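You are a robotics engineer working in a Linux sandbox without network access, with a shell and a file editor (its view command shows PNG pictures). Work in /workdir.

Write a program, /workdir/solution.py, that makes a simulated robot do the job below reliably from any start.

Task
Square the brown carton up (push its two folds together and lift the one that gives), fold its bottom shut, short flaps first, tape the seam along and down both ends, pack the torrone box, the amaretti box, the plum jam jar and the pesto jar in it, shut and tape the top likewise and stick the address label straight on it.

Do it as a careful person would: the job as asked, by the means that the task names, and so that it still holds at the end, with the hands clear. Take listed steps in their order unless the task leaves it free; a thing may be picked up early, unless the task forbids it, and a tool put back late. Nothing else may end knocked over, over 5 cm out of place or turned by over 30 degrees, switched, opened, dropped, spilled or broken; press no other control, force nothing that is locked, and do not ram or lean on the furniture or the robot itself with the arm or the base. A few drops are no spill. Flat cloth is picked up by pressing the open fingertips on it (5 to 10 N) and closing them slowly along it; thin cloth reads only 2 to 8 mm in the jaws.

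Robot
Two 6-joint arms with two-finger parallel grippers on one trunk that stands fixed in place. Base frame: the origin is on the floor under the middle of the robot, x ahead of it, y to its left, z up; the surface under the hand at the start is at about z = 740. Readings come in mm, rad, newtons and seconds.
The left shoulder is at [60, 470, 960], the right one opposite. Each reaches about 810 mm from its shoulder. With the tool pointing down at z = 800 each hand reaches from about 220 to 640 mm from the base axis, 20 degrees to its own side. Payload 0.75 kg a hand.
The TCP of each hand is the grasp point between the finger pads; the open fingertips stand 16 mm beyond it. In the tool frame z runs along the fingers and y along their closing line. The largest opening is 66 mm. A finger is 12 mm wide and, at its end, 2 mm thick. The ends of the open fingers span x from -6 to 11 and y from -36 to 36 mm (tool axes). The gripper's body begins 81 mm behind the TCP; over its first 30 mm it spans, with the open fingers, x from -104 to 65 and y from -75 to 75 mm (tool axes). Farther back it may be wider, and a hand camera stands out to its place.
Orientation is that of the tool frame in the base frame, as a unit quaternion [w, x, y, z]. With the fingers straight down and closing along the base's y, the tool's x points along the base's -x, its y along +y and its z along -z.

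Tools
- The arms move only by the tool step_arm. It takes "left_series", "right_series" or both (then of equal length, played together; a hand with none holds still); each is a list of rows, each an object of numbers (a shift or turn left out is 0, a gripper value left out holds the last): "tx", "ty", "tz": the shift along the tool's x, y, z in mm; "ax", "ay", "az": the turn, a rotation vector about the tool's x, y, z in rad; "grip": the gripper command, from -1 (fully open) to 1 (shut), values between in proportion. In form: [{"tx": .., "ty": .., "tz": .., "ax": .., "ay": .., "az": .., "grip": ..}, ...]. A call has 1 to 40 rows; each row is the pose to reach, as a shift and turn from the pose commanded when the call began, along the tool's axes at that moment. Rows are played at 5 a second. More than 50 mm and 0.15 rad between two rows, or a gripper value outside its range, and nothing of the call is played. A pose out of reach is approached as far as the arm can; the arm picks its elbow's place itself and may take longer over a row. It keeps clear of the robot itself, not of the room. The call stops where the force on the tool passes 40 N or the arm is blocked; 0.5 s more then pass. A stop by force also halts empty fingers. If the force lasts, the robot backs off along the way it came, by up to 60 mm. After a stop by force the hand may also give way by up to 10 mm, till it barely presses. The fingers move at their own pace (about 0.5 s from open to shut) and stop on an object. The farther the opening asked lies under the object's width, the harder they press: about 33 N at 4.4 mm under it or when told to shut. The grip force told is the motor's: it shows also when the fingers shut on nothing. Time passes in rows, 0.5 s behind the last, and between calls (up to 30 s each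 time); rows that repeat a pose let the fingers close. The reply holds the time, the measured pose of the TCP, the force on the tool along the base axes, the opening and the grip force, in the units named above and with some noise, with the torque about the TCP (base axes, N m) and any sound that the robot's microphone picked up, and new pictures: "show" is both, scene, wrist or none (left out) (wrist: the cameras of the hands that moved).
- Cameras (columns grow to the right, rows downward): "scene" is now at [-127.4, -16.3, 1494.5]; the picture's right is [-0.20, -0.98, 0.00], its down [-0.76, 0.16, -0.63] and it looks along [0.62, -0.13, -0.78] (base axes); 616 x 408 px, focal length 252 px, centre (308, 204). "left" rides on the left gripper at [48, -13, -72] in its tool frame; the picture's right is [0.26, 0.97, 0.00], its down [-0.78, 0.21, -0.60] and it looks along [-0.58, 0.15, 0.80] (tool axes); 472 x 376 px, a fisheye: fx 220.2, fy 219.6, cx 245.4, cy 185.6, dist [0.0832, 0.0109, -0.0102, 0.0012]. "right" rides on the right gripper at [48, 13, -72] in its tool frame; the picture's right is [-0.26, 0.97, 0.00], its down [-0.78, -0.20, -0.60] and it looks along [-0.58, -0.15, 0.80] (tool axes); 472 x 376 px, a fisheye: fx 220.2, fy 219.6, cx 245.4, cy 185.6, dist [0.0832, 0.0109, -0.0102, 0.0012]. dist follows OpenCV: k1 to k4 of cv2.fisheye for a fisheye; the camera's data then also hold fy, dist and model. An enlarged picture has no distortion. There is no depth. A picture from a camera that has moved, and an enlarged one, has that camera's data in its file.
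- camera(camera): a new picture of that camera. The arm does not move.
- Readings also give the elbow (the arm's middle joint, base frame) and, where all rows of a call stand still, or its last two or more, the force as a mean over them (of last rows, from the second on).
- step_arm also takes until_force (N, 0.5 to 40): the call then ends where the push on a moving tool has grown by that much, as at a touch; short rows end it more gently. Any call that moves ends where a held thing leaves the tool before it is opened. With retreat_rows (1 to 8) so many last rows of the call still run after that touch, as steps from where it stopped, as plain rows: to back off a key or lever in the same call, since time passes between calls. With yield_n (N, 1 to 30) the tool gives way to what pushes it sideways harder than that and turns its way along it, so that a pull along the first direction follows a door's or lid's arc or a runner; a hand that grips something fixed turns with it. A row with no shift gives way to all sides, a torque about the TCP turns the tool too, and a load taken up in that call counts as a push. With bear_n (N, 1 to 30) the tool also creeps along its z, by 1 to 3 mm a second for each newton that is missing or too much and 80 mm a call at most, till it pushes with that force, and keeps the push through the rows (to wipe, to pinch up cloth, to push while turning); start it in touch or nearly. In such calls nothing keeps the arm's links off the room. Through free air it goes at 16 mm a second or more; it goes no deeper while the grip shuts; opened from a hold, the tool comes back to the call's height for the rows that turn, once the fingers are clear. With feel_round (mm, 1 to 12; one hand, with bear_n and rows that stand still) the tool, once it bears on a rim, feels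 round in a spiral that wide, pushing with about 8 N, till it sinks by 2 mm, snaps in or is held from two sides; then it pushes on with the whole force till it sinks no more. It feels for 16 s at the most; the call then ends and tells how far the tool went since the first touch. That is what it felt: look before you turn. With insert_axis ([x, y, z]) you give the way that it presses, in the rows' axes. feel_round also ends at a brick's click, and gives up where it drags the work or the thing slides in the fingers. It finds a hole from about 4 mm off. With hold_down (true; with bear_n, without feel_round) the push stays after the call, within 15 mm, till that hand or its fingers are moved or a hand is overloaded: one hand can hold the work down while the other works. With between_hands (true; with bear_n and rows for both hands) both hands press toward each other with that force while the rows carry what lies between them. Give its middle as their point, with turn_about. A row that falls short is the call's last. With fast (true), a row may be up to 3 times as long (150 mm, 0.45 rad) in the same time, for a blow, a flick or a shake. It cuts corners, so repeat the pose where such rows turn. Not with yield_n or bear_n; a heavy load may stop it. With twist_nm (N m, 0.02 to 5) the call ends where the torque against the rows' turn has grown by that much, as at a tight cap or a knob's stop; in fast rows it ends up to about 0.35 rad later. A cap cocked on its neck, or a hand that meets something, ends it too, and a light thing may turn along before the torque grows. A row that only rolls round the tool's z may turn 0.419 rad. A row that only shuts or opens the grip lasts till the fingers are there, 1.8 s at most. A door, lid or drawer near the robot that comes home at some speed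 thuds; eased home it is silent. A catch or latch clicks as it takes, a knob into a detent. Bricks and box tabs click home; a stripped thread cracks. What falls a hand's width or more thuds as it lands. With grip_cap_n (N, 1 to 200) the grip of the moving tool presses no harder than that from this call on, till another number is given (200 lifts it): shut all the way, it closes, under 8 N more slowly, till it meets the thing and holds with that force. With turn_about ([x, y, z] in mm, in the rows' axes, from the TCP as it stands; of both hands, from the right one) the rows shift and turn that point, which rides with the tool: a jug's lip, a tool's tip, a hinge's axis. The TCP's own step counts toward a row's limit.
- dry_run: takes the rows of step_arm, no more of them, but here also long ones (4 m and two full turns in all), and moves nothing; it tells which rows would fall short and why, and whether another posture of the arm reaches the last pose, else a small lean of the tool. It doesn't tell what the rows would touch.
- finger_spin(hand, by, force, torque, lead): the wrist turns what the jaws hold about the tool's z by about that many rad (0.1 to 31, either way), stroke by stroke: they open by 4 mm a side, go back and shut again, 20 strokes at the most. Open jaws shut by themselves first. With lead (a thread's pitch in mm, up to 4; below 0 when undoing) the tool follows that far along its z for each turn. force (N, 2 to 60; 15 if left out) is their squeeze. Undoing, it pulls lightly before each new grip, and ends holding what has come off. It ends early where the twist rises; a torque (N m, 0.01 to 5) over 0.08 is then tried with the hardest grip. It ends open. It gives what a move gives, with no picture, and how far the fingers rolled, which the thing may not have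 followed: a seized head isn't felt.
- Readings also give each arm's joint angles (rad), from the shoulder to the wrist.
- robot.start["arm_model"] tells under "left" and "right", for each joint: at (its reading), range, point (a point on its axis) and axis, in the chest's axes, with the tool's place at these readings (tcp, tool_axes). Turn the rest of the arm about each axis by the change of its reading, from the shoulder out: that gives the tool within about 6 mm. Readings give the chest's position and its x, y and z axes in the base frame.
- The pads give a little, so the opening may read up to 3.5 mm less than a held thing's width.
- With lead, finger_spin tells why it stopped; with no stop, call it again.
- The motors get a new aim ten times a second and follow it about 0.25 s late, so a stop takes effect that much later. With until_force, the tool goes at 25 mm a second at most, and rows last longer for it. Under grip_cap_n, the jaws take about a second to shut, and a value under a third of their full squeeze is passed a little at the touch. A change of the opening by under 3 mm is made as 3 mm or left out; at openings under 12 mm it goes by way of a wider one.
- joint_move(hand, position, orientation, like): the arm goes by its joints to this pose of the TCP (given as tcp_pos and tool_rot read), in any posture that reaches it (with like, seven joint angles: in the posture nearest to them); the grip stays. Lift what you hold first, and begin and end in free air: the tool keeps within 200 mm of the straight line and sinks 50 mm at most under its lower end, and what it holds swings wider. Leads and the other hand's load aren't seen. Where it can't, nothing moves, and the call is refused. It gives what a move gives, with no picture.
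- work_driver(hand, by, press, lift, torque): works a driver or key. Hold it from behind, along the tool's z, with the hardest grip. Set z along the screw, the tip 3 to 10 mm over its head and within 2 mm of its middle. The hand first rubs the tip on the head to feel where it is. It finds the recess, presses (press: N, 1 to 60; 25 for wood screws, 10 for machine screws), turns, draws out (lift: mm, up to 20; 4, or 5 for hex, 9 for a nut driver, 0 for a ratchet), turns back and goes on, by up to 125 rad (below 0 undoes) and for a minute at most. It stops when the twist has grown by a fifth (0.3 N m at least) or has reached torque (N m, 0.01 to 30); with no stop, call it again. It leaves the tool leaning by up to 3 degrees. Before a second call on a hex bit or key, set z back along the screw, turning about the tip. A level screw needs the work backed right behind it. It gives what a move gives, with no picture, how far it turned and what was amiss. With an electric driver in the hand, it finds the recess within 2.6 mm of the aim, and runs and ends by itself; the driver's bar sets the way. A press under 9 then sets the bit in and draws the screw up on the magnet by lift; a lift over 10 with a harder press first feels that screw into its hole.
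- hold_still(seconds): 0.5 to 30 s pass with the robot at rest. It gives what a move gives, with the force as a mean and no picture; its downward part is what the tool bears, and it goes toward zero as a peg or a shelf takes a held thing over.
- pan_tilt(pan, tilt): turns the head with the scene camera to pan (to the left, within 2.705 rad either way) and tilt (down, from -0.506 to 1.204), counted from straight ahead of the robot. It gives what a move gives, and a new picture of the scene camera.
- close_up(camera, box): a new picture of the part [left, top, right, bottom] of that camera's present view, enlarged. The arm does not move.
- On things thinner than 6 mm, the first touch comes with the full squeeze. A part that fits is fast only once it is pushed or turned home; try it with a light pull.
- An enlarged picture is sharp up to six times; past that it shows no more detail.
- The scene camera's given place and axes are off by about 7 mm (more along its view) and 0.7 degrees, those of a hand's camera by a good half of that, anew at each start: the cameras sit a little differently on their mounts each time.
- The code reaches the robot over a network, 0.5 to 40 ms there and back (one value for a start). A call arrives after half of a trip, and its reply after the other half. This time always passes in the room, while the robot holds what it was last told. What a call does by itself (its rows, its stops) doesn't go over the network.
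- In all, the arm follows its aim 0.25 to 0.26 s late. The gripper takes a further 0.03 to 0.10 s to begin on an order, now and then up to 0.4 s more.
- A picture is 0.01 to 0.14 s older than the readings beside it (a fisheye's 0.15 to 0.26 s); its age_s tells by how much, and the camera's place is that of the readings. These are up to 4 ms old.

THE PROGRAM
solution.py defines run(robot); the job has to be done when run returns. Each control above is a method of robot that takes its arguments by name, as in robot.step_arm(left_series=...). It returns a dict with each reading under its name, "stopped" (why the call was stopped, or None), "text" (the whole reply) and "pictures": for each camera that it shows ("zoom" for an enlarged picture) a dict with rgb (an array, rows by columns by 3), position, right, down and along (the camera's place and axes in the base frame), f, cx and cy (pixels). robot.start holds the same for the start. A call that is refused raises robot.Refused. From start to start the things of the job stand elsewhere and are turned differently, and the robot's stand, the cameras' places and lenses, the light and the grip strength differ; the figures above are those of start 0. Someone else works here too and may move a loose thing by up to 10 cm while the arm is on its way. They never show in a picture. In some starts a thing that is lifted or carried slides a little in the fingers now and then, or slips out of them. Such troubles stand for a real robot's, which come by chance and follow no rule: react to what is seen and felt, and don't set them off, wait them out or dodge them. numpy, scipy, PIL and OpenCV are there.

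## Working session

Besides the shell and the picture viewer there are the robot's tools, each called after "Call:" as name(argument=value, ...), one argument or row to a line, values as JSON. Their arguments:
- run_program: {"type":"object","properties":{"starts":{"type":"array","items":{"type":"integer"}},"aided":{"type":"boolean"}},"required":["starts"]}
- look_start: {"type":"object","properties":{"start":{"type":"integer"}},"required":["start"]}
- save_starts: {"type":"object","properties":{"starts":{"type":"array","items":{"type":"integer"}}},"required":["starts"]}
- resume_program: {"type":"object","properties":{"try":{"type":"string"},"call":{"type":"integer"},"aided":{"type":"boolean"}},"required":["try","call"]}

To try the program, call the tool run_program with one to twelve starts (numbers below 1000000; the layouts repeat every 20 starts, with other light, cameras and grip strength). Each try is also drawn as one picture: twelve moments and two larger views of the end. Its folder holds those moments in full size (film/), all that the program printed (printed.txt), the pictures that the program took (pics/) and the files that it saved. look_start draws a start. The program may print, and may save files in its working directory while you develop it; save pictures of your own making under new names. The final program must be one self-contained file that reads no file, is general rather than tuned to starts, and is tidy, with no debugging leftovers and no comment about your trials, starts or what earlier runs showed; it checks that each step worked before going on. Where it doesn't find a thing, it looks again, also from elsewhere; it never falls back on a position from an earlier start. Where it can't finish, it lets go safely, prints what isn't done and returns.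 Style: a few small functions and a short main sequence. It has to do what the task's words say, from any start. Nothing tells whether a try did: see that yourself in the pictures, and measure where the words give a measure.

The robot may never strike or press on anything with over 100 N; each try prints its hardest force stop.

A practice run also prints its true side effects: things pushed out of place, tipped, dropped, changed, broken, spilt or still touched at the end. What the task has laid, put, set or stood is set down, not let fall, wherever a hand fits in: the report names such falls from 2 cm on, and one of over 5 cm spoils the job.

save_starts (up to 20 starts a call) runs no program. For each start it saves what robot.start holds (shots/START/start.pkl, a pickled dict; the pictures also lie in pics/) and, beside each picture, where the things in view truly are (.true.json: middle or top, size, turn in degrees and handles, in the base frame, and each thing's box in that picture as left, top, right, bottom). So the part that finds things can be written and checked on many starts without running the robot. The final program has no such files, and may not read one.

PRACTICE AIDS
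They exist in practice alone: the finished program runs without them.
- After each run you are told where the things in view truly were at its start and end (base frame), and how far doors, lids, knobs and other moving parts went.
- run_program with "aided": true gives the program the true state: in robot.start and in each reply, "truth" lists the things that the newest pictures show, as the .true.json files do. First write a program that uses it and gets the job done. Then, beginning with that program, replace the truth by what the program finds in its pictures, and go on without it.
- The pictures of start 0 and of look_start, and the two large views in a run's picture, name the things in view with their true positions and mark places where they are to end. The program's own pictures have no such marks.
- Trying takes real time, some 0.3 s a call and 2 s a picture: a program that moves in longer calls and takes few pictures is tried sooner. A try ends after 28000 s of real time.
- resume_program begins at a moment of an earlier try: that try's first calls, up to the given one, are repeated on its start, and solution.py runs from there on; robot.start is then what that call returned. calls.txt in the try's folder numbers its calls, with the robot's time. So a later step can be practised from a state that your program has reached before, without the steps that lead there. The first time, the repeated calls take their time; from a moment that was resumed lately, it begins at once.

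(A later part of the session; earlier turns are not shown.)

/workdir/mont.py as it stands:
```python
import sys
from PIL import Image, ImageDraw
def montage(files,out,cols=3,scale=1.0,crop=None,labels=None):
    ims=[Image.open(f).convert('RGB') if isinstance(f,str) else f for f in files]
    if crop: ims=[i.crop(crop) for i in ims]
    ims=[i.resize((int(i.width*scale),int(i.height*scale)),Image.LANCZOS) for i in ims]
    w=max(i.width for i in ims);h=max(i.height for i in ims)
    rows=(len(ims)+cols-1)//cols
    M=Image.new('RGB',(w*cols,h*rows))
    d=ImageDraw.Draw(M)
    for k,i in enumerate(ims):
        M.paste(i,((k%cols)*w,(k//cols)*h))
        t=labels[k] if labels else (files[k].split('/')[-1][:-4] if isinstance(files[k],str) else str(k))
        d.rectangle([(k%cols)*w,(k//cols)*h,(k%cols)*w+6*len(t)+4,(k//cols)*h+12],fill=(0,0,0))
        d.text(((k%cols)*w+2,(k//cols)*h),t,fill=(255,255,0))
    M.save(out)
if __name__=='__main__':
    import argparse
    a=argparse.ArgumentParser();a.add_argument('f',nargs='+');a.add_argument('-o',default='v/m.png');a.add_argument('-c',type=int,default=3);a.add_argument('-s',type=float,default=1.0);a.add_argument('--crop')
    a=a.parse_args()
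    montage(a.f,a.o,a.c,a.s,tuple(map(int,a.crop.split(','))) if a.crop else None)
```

View /workdir/v/a.png

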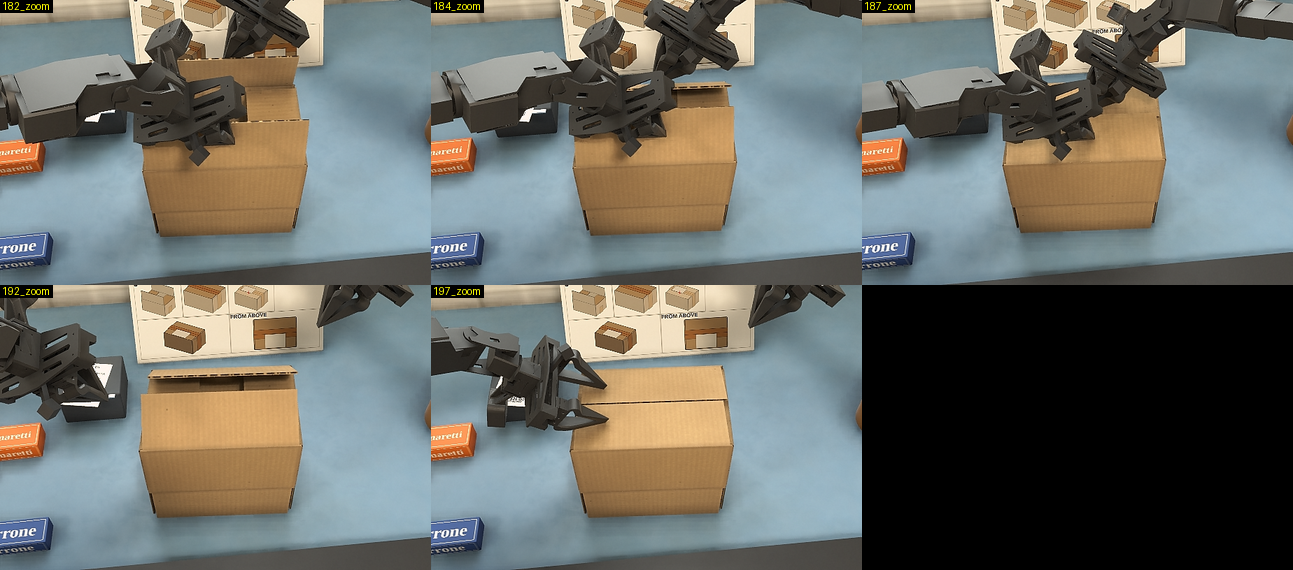

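```bash
cd /workdir; ls runs | tail -30; wc -l dev/*.py
```

```text
015_start14
016_start14
017_start14
018_start14
019_start14
020_start14
021_start14
022_start14
023_start14
024_start14
025_start14
026_start14
027_start14
028_start14
029_start14
030_start14
031_start14
032_start14
033_start14
034_start14
035_start14
036_start14
037_start14
038_start14
039_start14
040_start14
041_start14
042_start14
043_start14
044_start14
   81 dev/base.py
   49 dev/calib.py
   40 dev/fake.py
   23 dev/fitarm.py
   18 dev/lay.py
  164 dev/motion.py
   21 dev/plot.py
    9 dev/t1.py
   48 dev/t2.py
   26 dev/t3.py
   22 dev/t4.py
   10 dev/t5.py
   18 dev/t6.py
   17 dev/t7.py
   70 dev/vision.py
  616 total
```

```bash
cd /workdir; cat dev/base.py dev/motion.py
```

```text
import numpy as np, cv2, time
from scipy.spatial.transform import Rotation as Rot
np.set_printoptions(precision=1,suppress=True,linewidth=200)
A=lambda *x: np.array(x[0] if len(x)==1 else x,float)
def unit(v): v=np.asarray(v,float); return v/np.linalg.norm(v)
def q2R(q): return Rot.from_quat([q[1],q[2],q[3],q[0]]).as_matrix()
def R2q(R): x,y,z,w=Rot.from_matrix(R).as_quat(); return [float(w),float(x),float(y),float(z)]
def rv(v): return Rot.from_rotvec(v).as_matrix()
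def lg(R): return Rot.from_matrix(R).as_rotvec()
def Rz(d): return rv([0,0,np.radians(d)])
def Rx(d): return rv([np.radians(d),0,0])
def Ry(d): return rv([0,np.radians(d),0])
def frame(z,y):
    z=unit(z); y=np.asarray(y,float); y=unit(y-z*(y@z)); return np.c_[np.cross(y,z),y,z]
DOWN=frame([0,0,-1],[0,1,0])
class Kin:
    def __init__(s,m,chest=(0,0,960)):
        k=[0,1,3,4,5,6]
        s.at=A(m['at'])[k]; s.rng=A(m['range'])[k]; s.pt=A(m['point'])[k]+A(chest); s.ax=np.array([unit(m['axis'][i]) for i in k])
        s.tcp=A(m['tcp'])+A(chest); s.R0=Rot.from_matrix(A(m['tool_axes']).T).as_matrix()
    def fk(s,q,full=False):
        R=np.eye(3);t=np.zeros(3);P=[];X=[]
        for i in range(6):
            p=R@s.pt[i]+t;a=R@s.ax[i];P.append(p);X.append(a)
            Q=cv2.Rodrigues(a*(q[i]-s.at[i]))[0];R=Q@R;t=Q@(t-p)+p
        p=R@s.tcp+t
        if full: return p,R@s.R0,np.array(P),np.array(X)
        return p,R@s.R0
    def ik(s,p,R,q,n=60):
        q=np.array(q,float)
        for _ in range(n):
            a,B,P,X=s.fk(q,True)
            e=np.r_[p-a,200*cv2.Rodrigues(R@B.T)[0].ravel()]
            if np.linalg.norm(e)<0.05: break
            J=np.r_[np.cross(X,a-P).T,200*X.T]
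            d=np.linalg.solve(J.T@J+25*np.eye(6),J.T@e)
            d*=min(1,0.4/np.abs(d).max())
            q=np.clip(q+d,s.rng[:,0],s.rng[:,1])
        return q,np.linalg.norm(e)
def proj(p,X):
    d=np.asarray(X,float)-p['position']; x,y,z=d@p['right'],d@p['down'],d@p['along']
    if p.get('model')=='fisheye':
        r=np.hypot(x,y)+1e-9; t=np.arctan2(r,z); k=p['dist']; td=t*(1+k[0]*t**2+k[1]*t**4+k[2]*t**6+k[3]*t**8)
        return np.stack([p['cx']+p['f']*td*x/r,p['cy']+p['fy']*td*y/r],-1)
    return np.stack([p['cx']+p['f']*x/z,p['cy']+p.get('fy',p['f'])*y/z],-1)
import pickle
class Log:
    """wraps the robot; keeps every call and reply (without pixels) in log.pkl"""
    def __init__(s,robot):
        s.r=robot; s.start=robot.start; s.Refused=robot.Refused; s.f=open('log.pkl','wb'); s.put('start',{},robot.start)
    def put(s,name,kw,r):
        d={k:v for k,v in r.items() if k!='pictures'}
        d['pictures']={c:{a:b for a,b in p.items() if a!='rgb'} for c,p in r.get('pictures',{}).items()}
        pickle.dump((name,kw,d),s.f); s.f.flush()
    def note(s,**kw): pickle.dump(('note',kw,None),s.f); s.f.flush()
    def __getattr__(s,name):
        def call(**kw):
            r=getattr(s.r,name)(**kw); s.put(name,kw,r); return r
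        return call
def readlog(run):
    out=[];f=open(run+'/log.pkl','rb')
    while True:
        try: out.append(pickle.load(f))
        except EOFError: return out
import json,glob
def loadpic(f):
    p=json.load(open(f[:-4]+'.json'))
    for k in ('position','right','down','along','dist'):
        if k in p: p[k]=A(p[k])
    p['rgb']=cv2.imread(f)[:,:,::-1].copy(); return p
def ortho(p,x0,x1,y0,y1,z,s=1.0):
    xs=np.arange(x1,x0,-s);ys=np.arange(y1,y0,-s)
    X=np.stack([*np.meshgrid(xs,ys,indexing='ij'),np.full((len(xs),len(ys)),z)],-1)
    uv=proj(p,X).astype(np.float32)
    return cv2.remap(p['rgb'],uv[...,0]-0.5,uv[...,1]-0.5,cv2.INTER_LINEAR)
def draw(p,segs,col=(255,0,0),im=None,k=1):
    if im is None: im=cv2.resize(p['rgb'],None,fx=k,fy=k,interpolation=cv2.INTER_CUBIC)
    for a,b in segs:
        P=proj(p,A(a)+np.linspace(0,1,12)[:,None]*(A(b)-A(a)))
        cv2.polylines(im,[np.clip((P*k-0.5)*16,-1e6,1e6).astype(np.int32)],False,col,1,cv2.LINE_AA,4)
    return im
from calib import *
import os
SIX=[0,1,3,4,5,6]
SAG=A(0,-1.88,-2.0,-13,-10,0)*1e-3; FRIC=A(4.3,4.2,2.0,3,3,7.3)*1e-3; LOADFRIC=A(0,.85,1.3,0,0,0)*1e-3
KEYS=('tx','ty','tz','ax','ay','az')
def grip_of(w): return float(np.clip(1-w/33,-1,1))
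class Arm:
    def __init__(s,side,start,model,x):
        s.goal=None; s.load=(0,np.zeros(3)); s.side=side; s.kin=Kin(model[side]); s.x=x
        s.off=np.radians(x[:6]); s.t=x[6:9]; s.Rb=rv(np.radians([x[9],x[10],0]))
        s.read(start); s.dirn=np.zeros(6); s.qc=s.q+s.bias(s.q,s.dirn); s.grip=-1.0 if s.width>60 else (1.0 if abs(start[side+'_finger_force'])>1.5 else grip_of(s.width))
    def read(s,r):
        s.q=A(r[s.side+'_joint angles'])[SIX]; s.force=A(r[s.side+'_wrist_force']); s.width=r[s.side+'_gripper_width']
        p,R=s.fk(s.q); s.p=p+A(r[s.side+'_tcp_pos'])-s.kin.fk(s.q)[0]; s.R=R
    def fk(s,q):
        p,R=s.kin.fk(q+s.off); o=s.kin.pt[0]; return s.Rb@(p-o)+o+s.t,s.Rb@R
    def ik(s,p,R,q):
        o=s.kin.pt[0]; q,e=s.kin.ik(s.Rb.T@(p-o-s.t)+o,s.Rb.T@R,q+s.off); return q-s.off,e
    def solutions(s,p,R):
        out=[]
        w=p-R[:,2]*200-s.kin.pt[1]; a=np.arctan2(w[1],w[0])*s.kin.ax[0][2]
        for q3 in (0,1.5,-1.5,2.9,-2.9):
            for q4 in (1,-1):
                for q5 in (-2,0,2):
                    q,e=s.ik(p,R,A(a,0.3,1.5,q3,q4,q5))
                    if e<0.5 and not any(np.abs(q-o).max()<0.05 for o in out): out.append(q)
        return out
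    def strain(s,q,path):
        worst=0
        for u,v in zip(path,path[1:]+path[-1:]):
            for t in np.linspace(0,1,2+int(np.linalg.norm(u[0]-v[0])/40+np.linalg.norm(lg(v[1]@u[1].T))/.2)):
                q,e=s.ik(*between(u,v,t),q)
                if e>1: return 1000
                worst=max(worst,30*np.maximum(0,.3-np.minimum(q-s.kin.rng[:,0],s.kin.rng[:,1]-q)).sum()+20*max(0,.3-abs(q[4])))
        return worst
    def bias(s,q,d):
        p,R,P,X=s.kin.fk(q,True); G=np.zeros(6)
        for c,o,m in ((P[2],2,1.2),(P[4],4,1.0),(p-R[:,2]*110-R[:,0]*15,6,0.8),(p+R@s.load[1],6,s.load[0])):
            G[:o]-=m*9.81e-3*np.cross(X[:o],c-P[:o])[:,2]
        return SAG*G+d*(FRIC+LOADFRIC*np.abs(G))
    def plan(s,poses,comp=1.0):
        q=s.q.copy() if s.goal is None else s.ik(*s.goal,s.q)[0]; d=s.dirn.copy(); out=[]
        for p,R in poses:
            q1,e=s.ik(p,R,q)
            if e>3: raise RuntimeError(f'unreachable {s.side} {p} {e:.1f} {q1.round(2).tolist()}')
            d=np.clip(d+(q1-q)/0.002,-1,1); q=q1; out.append((q+s.bias(q,d*comp),d))
        return out
    def rows(s,plan,grips):
        p0,R0=s.kin.fk(s.qc); out=[]
        for (qc,d),g in zip(plan,grips):
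            p,R=s.kin.fk(qc); row=dict(zip(KEYS,map(float,np.r_[R0.T@(p-p0),lg(R0.T@R)])))
            if g is not None: row['grip']=float(g)
            out.append(row)
        return out
    def sync(s):
        lo,hi=s.bias(s.q,-np.ones(6)),s.bias(s.q,np.ones(6))
        e=np.clip(s.qc-s.q,lo,hi); s.dirn=(2*e-lo-hi)/(hi-lo); s.qc=s.q+e
def between(a,b,t): return a[0]+(b[0]-a[0])*t, rv(lg(b[1]@a[1].T)*t)@a[1]
class Bot:
    def __init__(s,robot):
        n=os.getcwd().split('start')[-1].split('_')[0]; f=f'/workdir/state/x{n}.pkl'; s.x=x=pickle.load(open(f,'rb')) if os.path.exists(f) else np.zeros(43)
        m=robot.start.get('arm_model')
        if m: pickle.dump(m,open(f'/workdir/state/m{n}.pkl','wb'))
        else: m=pickle.load(open(f'/workdir/state/m{n}.pkl','rb'))
        s.view={}; s.fix={}; s.truth(robot.start); s.shots=[]
        s.robot=robot; s.arm={h:Arm(h,robot.start,m,x[k:k+17]) for h,k in (('left',3),('right',20))}; s.L,s.R=s.arm['left'],s.arm['right']; s.last=robot.start
    def read(s,r):
        s.last=r
        for a in s.arm.values(): a.read(r)
        for k in r:
            if 'reach' in k or 'sound' in k: say('  !',k,r[k])
        if r.get('stopped'): say('  stopped:',r['stopped'])
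        return r
    def jump(s,h,p,R,like=None,then=()):
        a=s.arm[h]; p=A(p)
        S=a.solutions(p,R); ref=a.q if like is None else A(like)
        q=min(S,key=lambda q:np.abs((q-ref)*[1,1,1,1,1,.5]).sum()+a.strain(q,[(p,R),*then]))
        d=np.sign(q-a.q); qc=q+a.bias(q,d); pc,Rc=a.kin.fk(qc)
        s.read(s.robot.joint_move(hand=h,position=list(pc),orientation=R2q(Rc),like=list(np.insert(qc,2,0))))
        a.qc=qc; a.goal=None; a.sync()
    def move(s,left=None,right=None,speed=150,turn=0.55,press=(),grip={},dwell=0,**opt):
        W={h:[s.arm[h].goal or (s.arm[h].p,s.arm[h].R)]+[(A(p),R) for p,R in w] for h,w in (('left',left),('right',right)) if w}
        n=max(map(len,W.values())); P={h:[] for h in W}
        for w in W.values(): w+=[w[-1]]*(n-len(w))
        for i in range(n-1):
            k=int(np.ceil(max(max(np.linalg.norm(w[i+1][0]-w[i][0])/(speed/5),np.linalg.norm(lg(w[i+1][1]@w[i][1].T))/(turn/5),0.01) for w in W.values())))
            for h,w in W.items(): P[h]+=[between(w[i],w[i+1],(j+1)/k) for j in range(k)]
        for h in P: P[h]+=[P[h][-1]]*dwell
        plans={h:s.arm[h].plan(P[h]) for h in P}; N=len(next(iter(P.values())))
        for i in range(0,N,40):
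            kw={h+'_series':s.arm[h].rows(pl[i:i+40],[grip.get(h)]*40) for h,pl in plans.items()}
            r=s.read(s.robot.step_arm(**kw,**opt))
            for h,pl in plans.items():
                a=s.arm[h]; a.qc,a.dirn=pl[i:i+40][-1]
                if r['stopped']: a.qc=a.q+a.bias(a.q,np.zeros(6))
                a.goal=P[h][i:i+40][-1] if h in press and not r['stopped'] else None
                if h not in press and (i+40>=N or r['stopped']): a.sync()
            if r['stopped']: break
        return r
    def aim(s,h,eye,at):
        a=s.arm[h]; v=unit(A(at)-A(eye))
        for r in (0,30,-30,60,-60,90,-90,120,-120,150,-150,180):
            p,R=eye_pose(h,eye,at,rv(v*np.radians(r))@A(1e-3,0,1))
            if (p+R[:,2]*16)[2]>770 and a.solutions(p,R): return s.jump(h,p,R)
        raise RuntimeError('no aim')
    def settle(s,left=None,right=None,tol=1.0,**kw):
        for _ in range(3):
            T={h:[t] for h,t in (('left',left),('right',right)) if t and np.linalg.norm(s.arm[h].p-t[0])>tol}
            if not T: return
            s.move(**T,**kw)
    def go(s,left=None,right=None,tol=1.5,**kw):
        r=s.move(left,right,**kw)
        if not r['stopped']: s.settle(left and left[-1],right and right[-1],tol)
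        return r
    def hand(s,h,w,**kw):
        s.read(s.robot.step_arm(**{h+'_series':[{'grip':grip_of(w)}]*kw.pop('rows',1)},**kw))
    def zoom(s,c,size,cam='scene'):
        p=s.view[cam]; u,v=proj(p,c); h=size/2*p['f']/np.linalg.norm(A(c)-p['position']); H,W=p['rgb'].shape[:2]; w=h*W/H
        r=s.robot.close_up(camera=cam,box=[int(max(0,u-w)),int(max(0,v-h)),int(min(W,u+w)),int(min(H,v+h))]); s.truth(r); return s.keep(shifted(r['pictures']['zoom'],*s.fix[cam]))
    def head(s,pan,tilt):
        r=s.read(s.robot.pan_tilt(pan=pan,tilt=tilt)); p=r['pictures']['scene']; s.fix['scene']=head_fix(s.x[37:],p); s.view['scene']=shifted(p,*s.fix['scene']); s.truth(r)
    def cam(s,h):
        r=s.robot.camera(camera=h); a=s.arm[h]; s.fix[h]=hand_fix(a.kin,a.x,a.q); s.view[h]=shifted(r['pictures'][h],*s.fix[h]); s.truth(r); return s.keep(s.view[h])
    def keep(s,p):
        p['hands']={h:(a.p,a.R,a.width) for h,a in s.arm.items()}; p['T']={n:s.T[n] for n in s.fresh}; s.shots.append(p); pickle.dump(p,open('p%03d.pkl'%len(s.shots),'wb')); return p
    def truth(s,r):
        if not hasattr(s,'T'): s.T={}
        s.fresh=[]
        for t in r.get('truth',[]): n=t['name'].replace('brown carton','C'); s.T[n]=t; s.fresh.append(n)
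    def state(s,tag=''):
        T=s.T; c=T.get('C',{})
        ab=lambda n:''.join(w[0] if w not in('back','bottom') else {'back':'k','bottom':'B'}[w] for w in n.split()[1:])
        say(tag,'t%.0f'%s.last['time'],'C' if 'C' in s.fresh else 'C?',A(c.get('centre',[])).astype(int),c.get('yaw'),c.get('tilt'),' '.join(f"{ab(n)}={T[n]['now']:.0f}" for n in sorted(s.fresh) if 'now' in T[n]),'FL',s.L.force.round(),'FR',s.R.force.round())
def eye_pose(h,eye,at,up):
    """TCP pose that puts the hand camera at eye, looking at at, picture's up toward up"""
    sg=1 if h=='left' else -1; C=np.c_[unit([.26*sg,.97,0]),unit([-.78,.21*sg,-.6]),unit([-.58,.15*sg,.8])]; C=Rot.from_matrix(C).as_matrix()
    R=frame(A(at)-A(eye),-A(up))@C.T; return A(eye)-R@A(48,-13*sg,-72),R
def say(*a):
    with open('say.txt','a') as f: print(*a,file=f)
def tipped(p,R,x=0,y=0): return A(p)-R@A(x,y,16),R
def upright(d,lean):
    """gun axes for travel along d with the handle leaning ahead by lean degrees"""
    d=unit(d); z=A(0,0,1); c,s=np.cos(np.radians(lean)),np.sin(np.radians(lean)); X=-(c*z+s*d); Y=-(c*d-s*z); return np.c_[X,Y,np.cross(X,Y)]
def gun_tool(o,Q,psi,at=(-182,33.5,-2)):
    R=Q@Ry(-psi)@frame([0,0,-1],[0,-1,0]); return A(o)+Q@A(at)-R@A(3,0,12),R

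def gun_truth(g,ytool):
    """gun origin and axes from the truth's two points and the closing axis"""
    c,h=A(g['centre']),A(g['handles'][0]); Q=frame(c-h,-A(ytool))@frame(A(93.4,17,0),[0,1,0]).T; return c+Q@A(142,-51,0),Q
def hand_points(width):
    """points on the outside of the gripper, tool frame"""
    P=[]; w=width/2
    for z in np.linspace(16.5,-70,9):
        f=min(1,(16.5-z)/71.5)
        for x in (-2-25*f,8+20*f*f):
            for y in (w+.096*(16.5-z),w+2+25*f): P+=[(x,y,z),(x,-y,z)]
    def box(x,y,z,n=(2,2,2)): P.extend((a,b,c) for a in np.linspace(*x,n[0]) for b in np.linspace(*y,n[1]) for c in np.linspace(*z,n[2]))
    box((-18,18),(-76,76),(-100,-72),(2,9,2)); box((40,60),(-23,23),(-90,-70)); box((-112,-60),(-22,22),(-143,-95),(3,3,3)); box((-30,30),(-28,28),(-220,-100),(2,2,6))
    return A(P)
def gap(P,boxes):
    C,M,H=boxes; d=np.abs(np.einsum('nbi,bij->nbj',P[:,None]-C,M))-H
    return (np.linalg.norm(np.maximum(d,0),axis=2)+np.minimum(d.max(2),0)).min(0)
def thing_boxes(T,names):
    return A([T[n]['centre'] for n in names]),np.array([Rz(T[n]['yaw']) for n in names]),A([T[n]['size'] for n in names])/2
```

```bash
cd /workdir; cat solution.py; cat dev/fake.py; cat last.sh
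```

```text
import sys; sys.path.insert(0,'/workdir/dev')
from motion import *
def run(robot):
    b=Bot(Log(robot)); b.head(-0.1,0.85)
    look=lambda t:(b.zoom((360,-40,900),450),b.state(t),say('     tips',b.L.p+b.L.R@A(3,0,16),b.R.p+b.R.R@A(3,0,16)))
    both=('left','right'); c=A(366.5,-49,931.6)
    U={1:Ry(-19)@Rx(-35)@DOWN,-1:Ry(4)@Rx(35)@DOWN}
    def lo(s,a,r=62,off=0):
        a=np.radians(a); n=A(-s*np.cos(a),0,np.sin(a)); f=A(s*np.sin(a),0,np.cos(a))
        return tipped(c+[-s*81.7,0,0]+f*r+n*(1.75+off+2+4*abs(n@U[s][:,0])),U[s],3)
    for h,s in zip(both,(1,-1)): b.hand(h,0); b.jump(h,lo(s,0,off=20)[0]+[0,s*120,70],U[s],then=[lo(s,a) for a in (0,45,90)])
    b.go([(lo(1,0,off=20)[0]+[0,0,40],U[1]),lo(1,0,off=15)],[(lo(-1,0,off=20)[0]+[0,0,40],U[-1]),lo(-1,0,off=15)]); say(b.L.q,b.R.q)
    def sweep(As,**k): b.move([lo(1,a,**k) for a in As],[lo(-1,a,**k) for a in As],speed=50,press=both)
    sweep((0,15,30)); look(30)
    sweep((45,60)); look(60)
    sweep((75,90,100)); look(100); b.read(robot.hold_still(seconds=10))
    sweep((90,75,60,45,30)); b.move([(b.L.p+[0,150,50],b.L.R)],[(b.R.p+[0,-150,50],b.R.R)]); look('free')
    c=A(b.T['C right wall']['centre'])/2+A(b.T['C left wall']['centre'])/2+[0,0,55.6]; say(c)
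    RH=Rx(-50)@frame([0,0,-1],[-1,0,0]); H=lambda z:tipped(c+[0,80,z],RH,-2)
    b.hand('left',66); b.jump('left',*H(100),then=[H(0)]); b.go([H(70)]); b.move([H(-8)],speed=50,press=both); look('hold'); say(b.L.q)
"""python3 dev/fake.py RUN CALL | START : plays solution.py on a purely kinematic robot"""
import sys,os,runpy; sys.path.insert(0,'/workdir/dev')
from motion import *
class Fake:
    class Refused(Exception): pass
    def __init__(s,start,n,T):
        s.start=start; m=start.get('arm_model') or pickle.load(open(f'/workdir/state/m{n}.pkl','rb')); s.T=T; s.t=0
        s.arm={h:Arm(h,start,m,np.zeros(17)) for h in m if h in('left','right')}; s.n=0; s.pics=pickle.load(open(f'/workdir/shots/{int(n)%20}/start.pkl','rb'))['pictures']
    def reply(s,pics=()):
        r={'time':s.t,'stopped':None,'text':'','truth':s.T,'pictures':{k:dict(s.pics[v]) for k,v in pics}}; s.n+=1
        for h,a in s.arm.items():
            p,R=a.kin.fk(a.q); r.update({h+'_joint angles':list(np.insert(a.q,2,0)),h+'_tcp_pos':list(p),h+'_wrist_force':[0,0,0],h+'_wrist_torque':[0,0,0],h+'_gripper_width':a.width,h+'_finger_force':0})
        return r
    def to(s,h,p,R,q):
        a=s.arm[h]; a.qc,e=a.kin.ik(p,R,q); d=np.clip((a.qc-q)/.004,-1,1); a.q=a.qc-a.bias(a.qc,d*.5)
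    def step_arm(s,**k):
        for h,a in s.arm.items():
            rows=k.get(h+'_series')
            if not rows: continue
            assert len(rows)<=40; p0,R0=a.kin.fk(a.qc); last=np.zeros(6); f=3 if k.get('fast') else 1
            for r in rows:
                v=A([r.get(x,0) for x in KEYS]); assert np.linalg.norm((v-last)[:3])<=50*f and np.linalg.norm(lg(rv(v[3:])@rv(last[3:]).T))<=.15*f,('row too long',v-last); last=v
                s.to(h,p0+R0@v[:3],R0@rv(v[3:]),a.qc)
                if 'grip' in r: a.width=33*(1-r['grip'])
            n=len(rows)
        s.t+=n/5+.5; return s.reply()
    def joint_move(s,hand,position,orientation,like): s.to(hand,A(position),q2R(orientation),A(like)[SIX]); s.t+=2.5; return s.reply()
    def hold_still(s,seconds): s.t+=seconds; return s.reply()
    def pan_tilt(s,**k): return s.reply([('scene','scene')])
    def camera(s,camera): return s.reply([(camera,camera)])
    def close_up(s,camera,box): return s.reply([('zoom','scene')])
if len(sys.argv)>2:
    run='/workdir/runs/'+sys.argv[1]; n=run.split('start')[-1].split('_')[0]; L=[l for l in readlog(run) if l[2]]; tot=len(open(run+'/calls.txt').read().strip().split('\n')); k=int(sys.argv[2])-tot+len(L)-1; start=L[k][2]
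    T={t['name']:t for l in L[:k+3] for t in l[2].get('truth',[])}
else: n=sys.argv[1]; start=pickle.load(open(f'/workdir/shots/{int(n)%20}/start.pkl','rb')); T={}
for f in glob.glob(f'/workdir/shots/{int(n)%20}/pics/*.true.json'):
    j=json.load(open(f))
    for t in (j if isinstance(j,list) else j.get('things',[])): T.setdefault(t['name'],t)
d=f'/tmp/fake_start{n}'; os.system(f'rm -rf {d}; mkdir -p {d}'); os.chdir(d); os.environ['FAKE']='1'
F=Fake(start,n,list(T.values())); runpy.run_path('/workdir/solution.py')['run'](F); print('fake ok',F.n,'calls %.0f s'%F.t)
#!/bin/bash
# prints the log of the newest run and makes a montage of its close-ups: last.sh cols scale [pattern]
rm -f /workdir/v/a.png
R=$(ls -d /workdir/runs/*/ | sort | tail -1); echo $R; cat $R/say.txt 2>/dev/null | cut -c1-260; tail -5 $R/printed.txt | cut -c1-300
F=$(ls $R/pics/*.png | grep -v -e /000_ -e scene | grep -e "${3:-png}"); [ -n "$F" ] && python3 /workdir/mont.py $F -c ${1:-3} -s ${2:-0.75} -o /workdir/v/a.png
```

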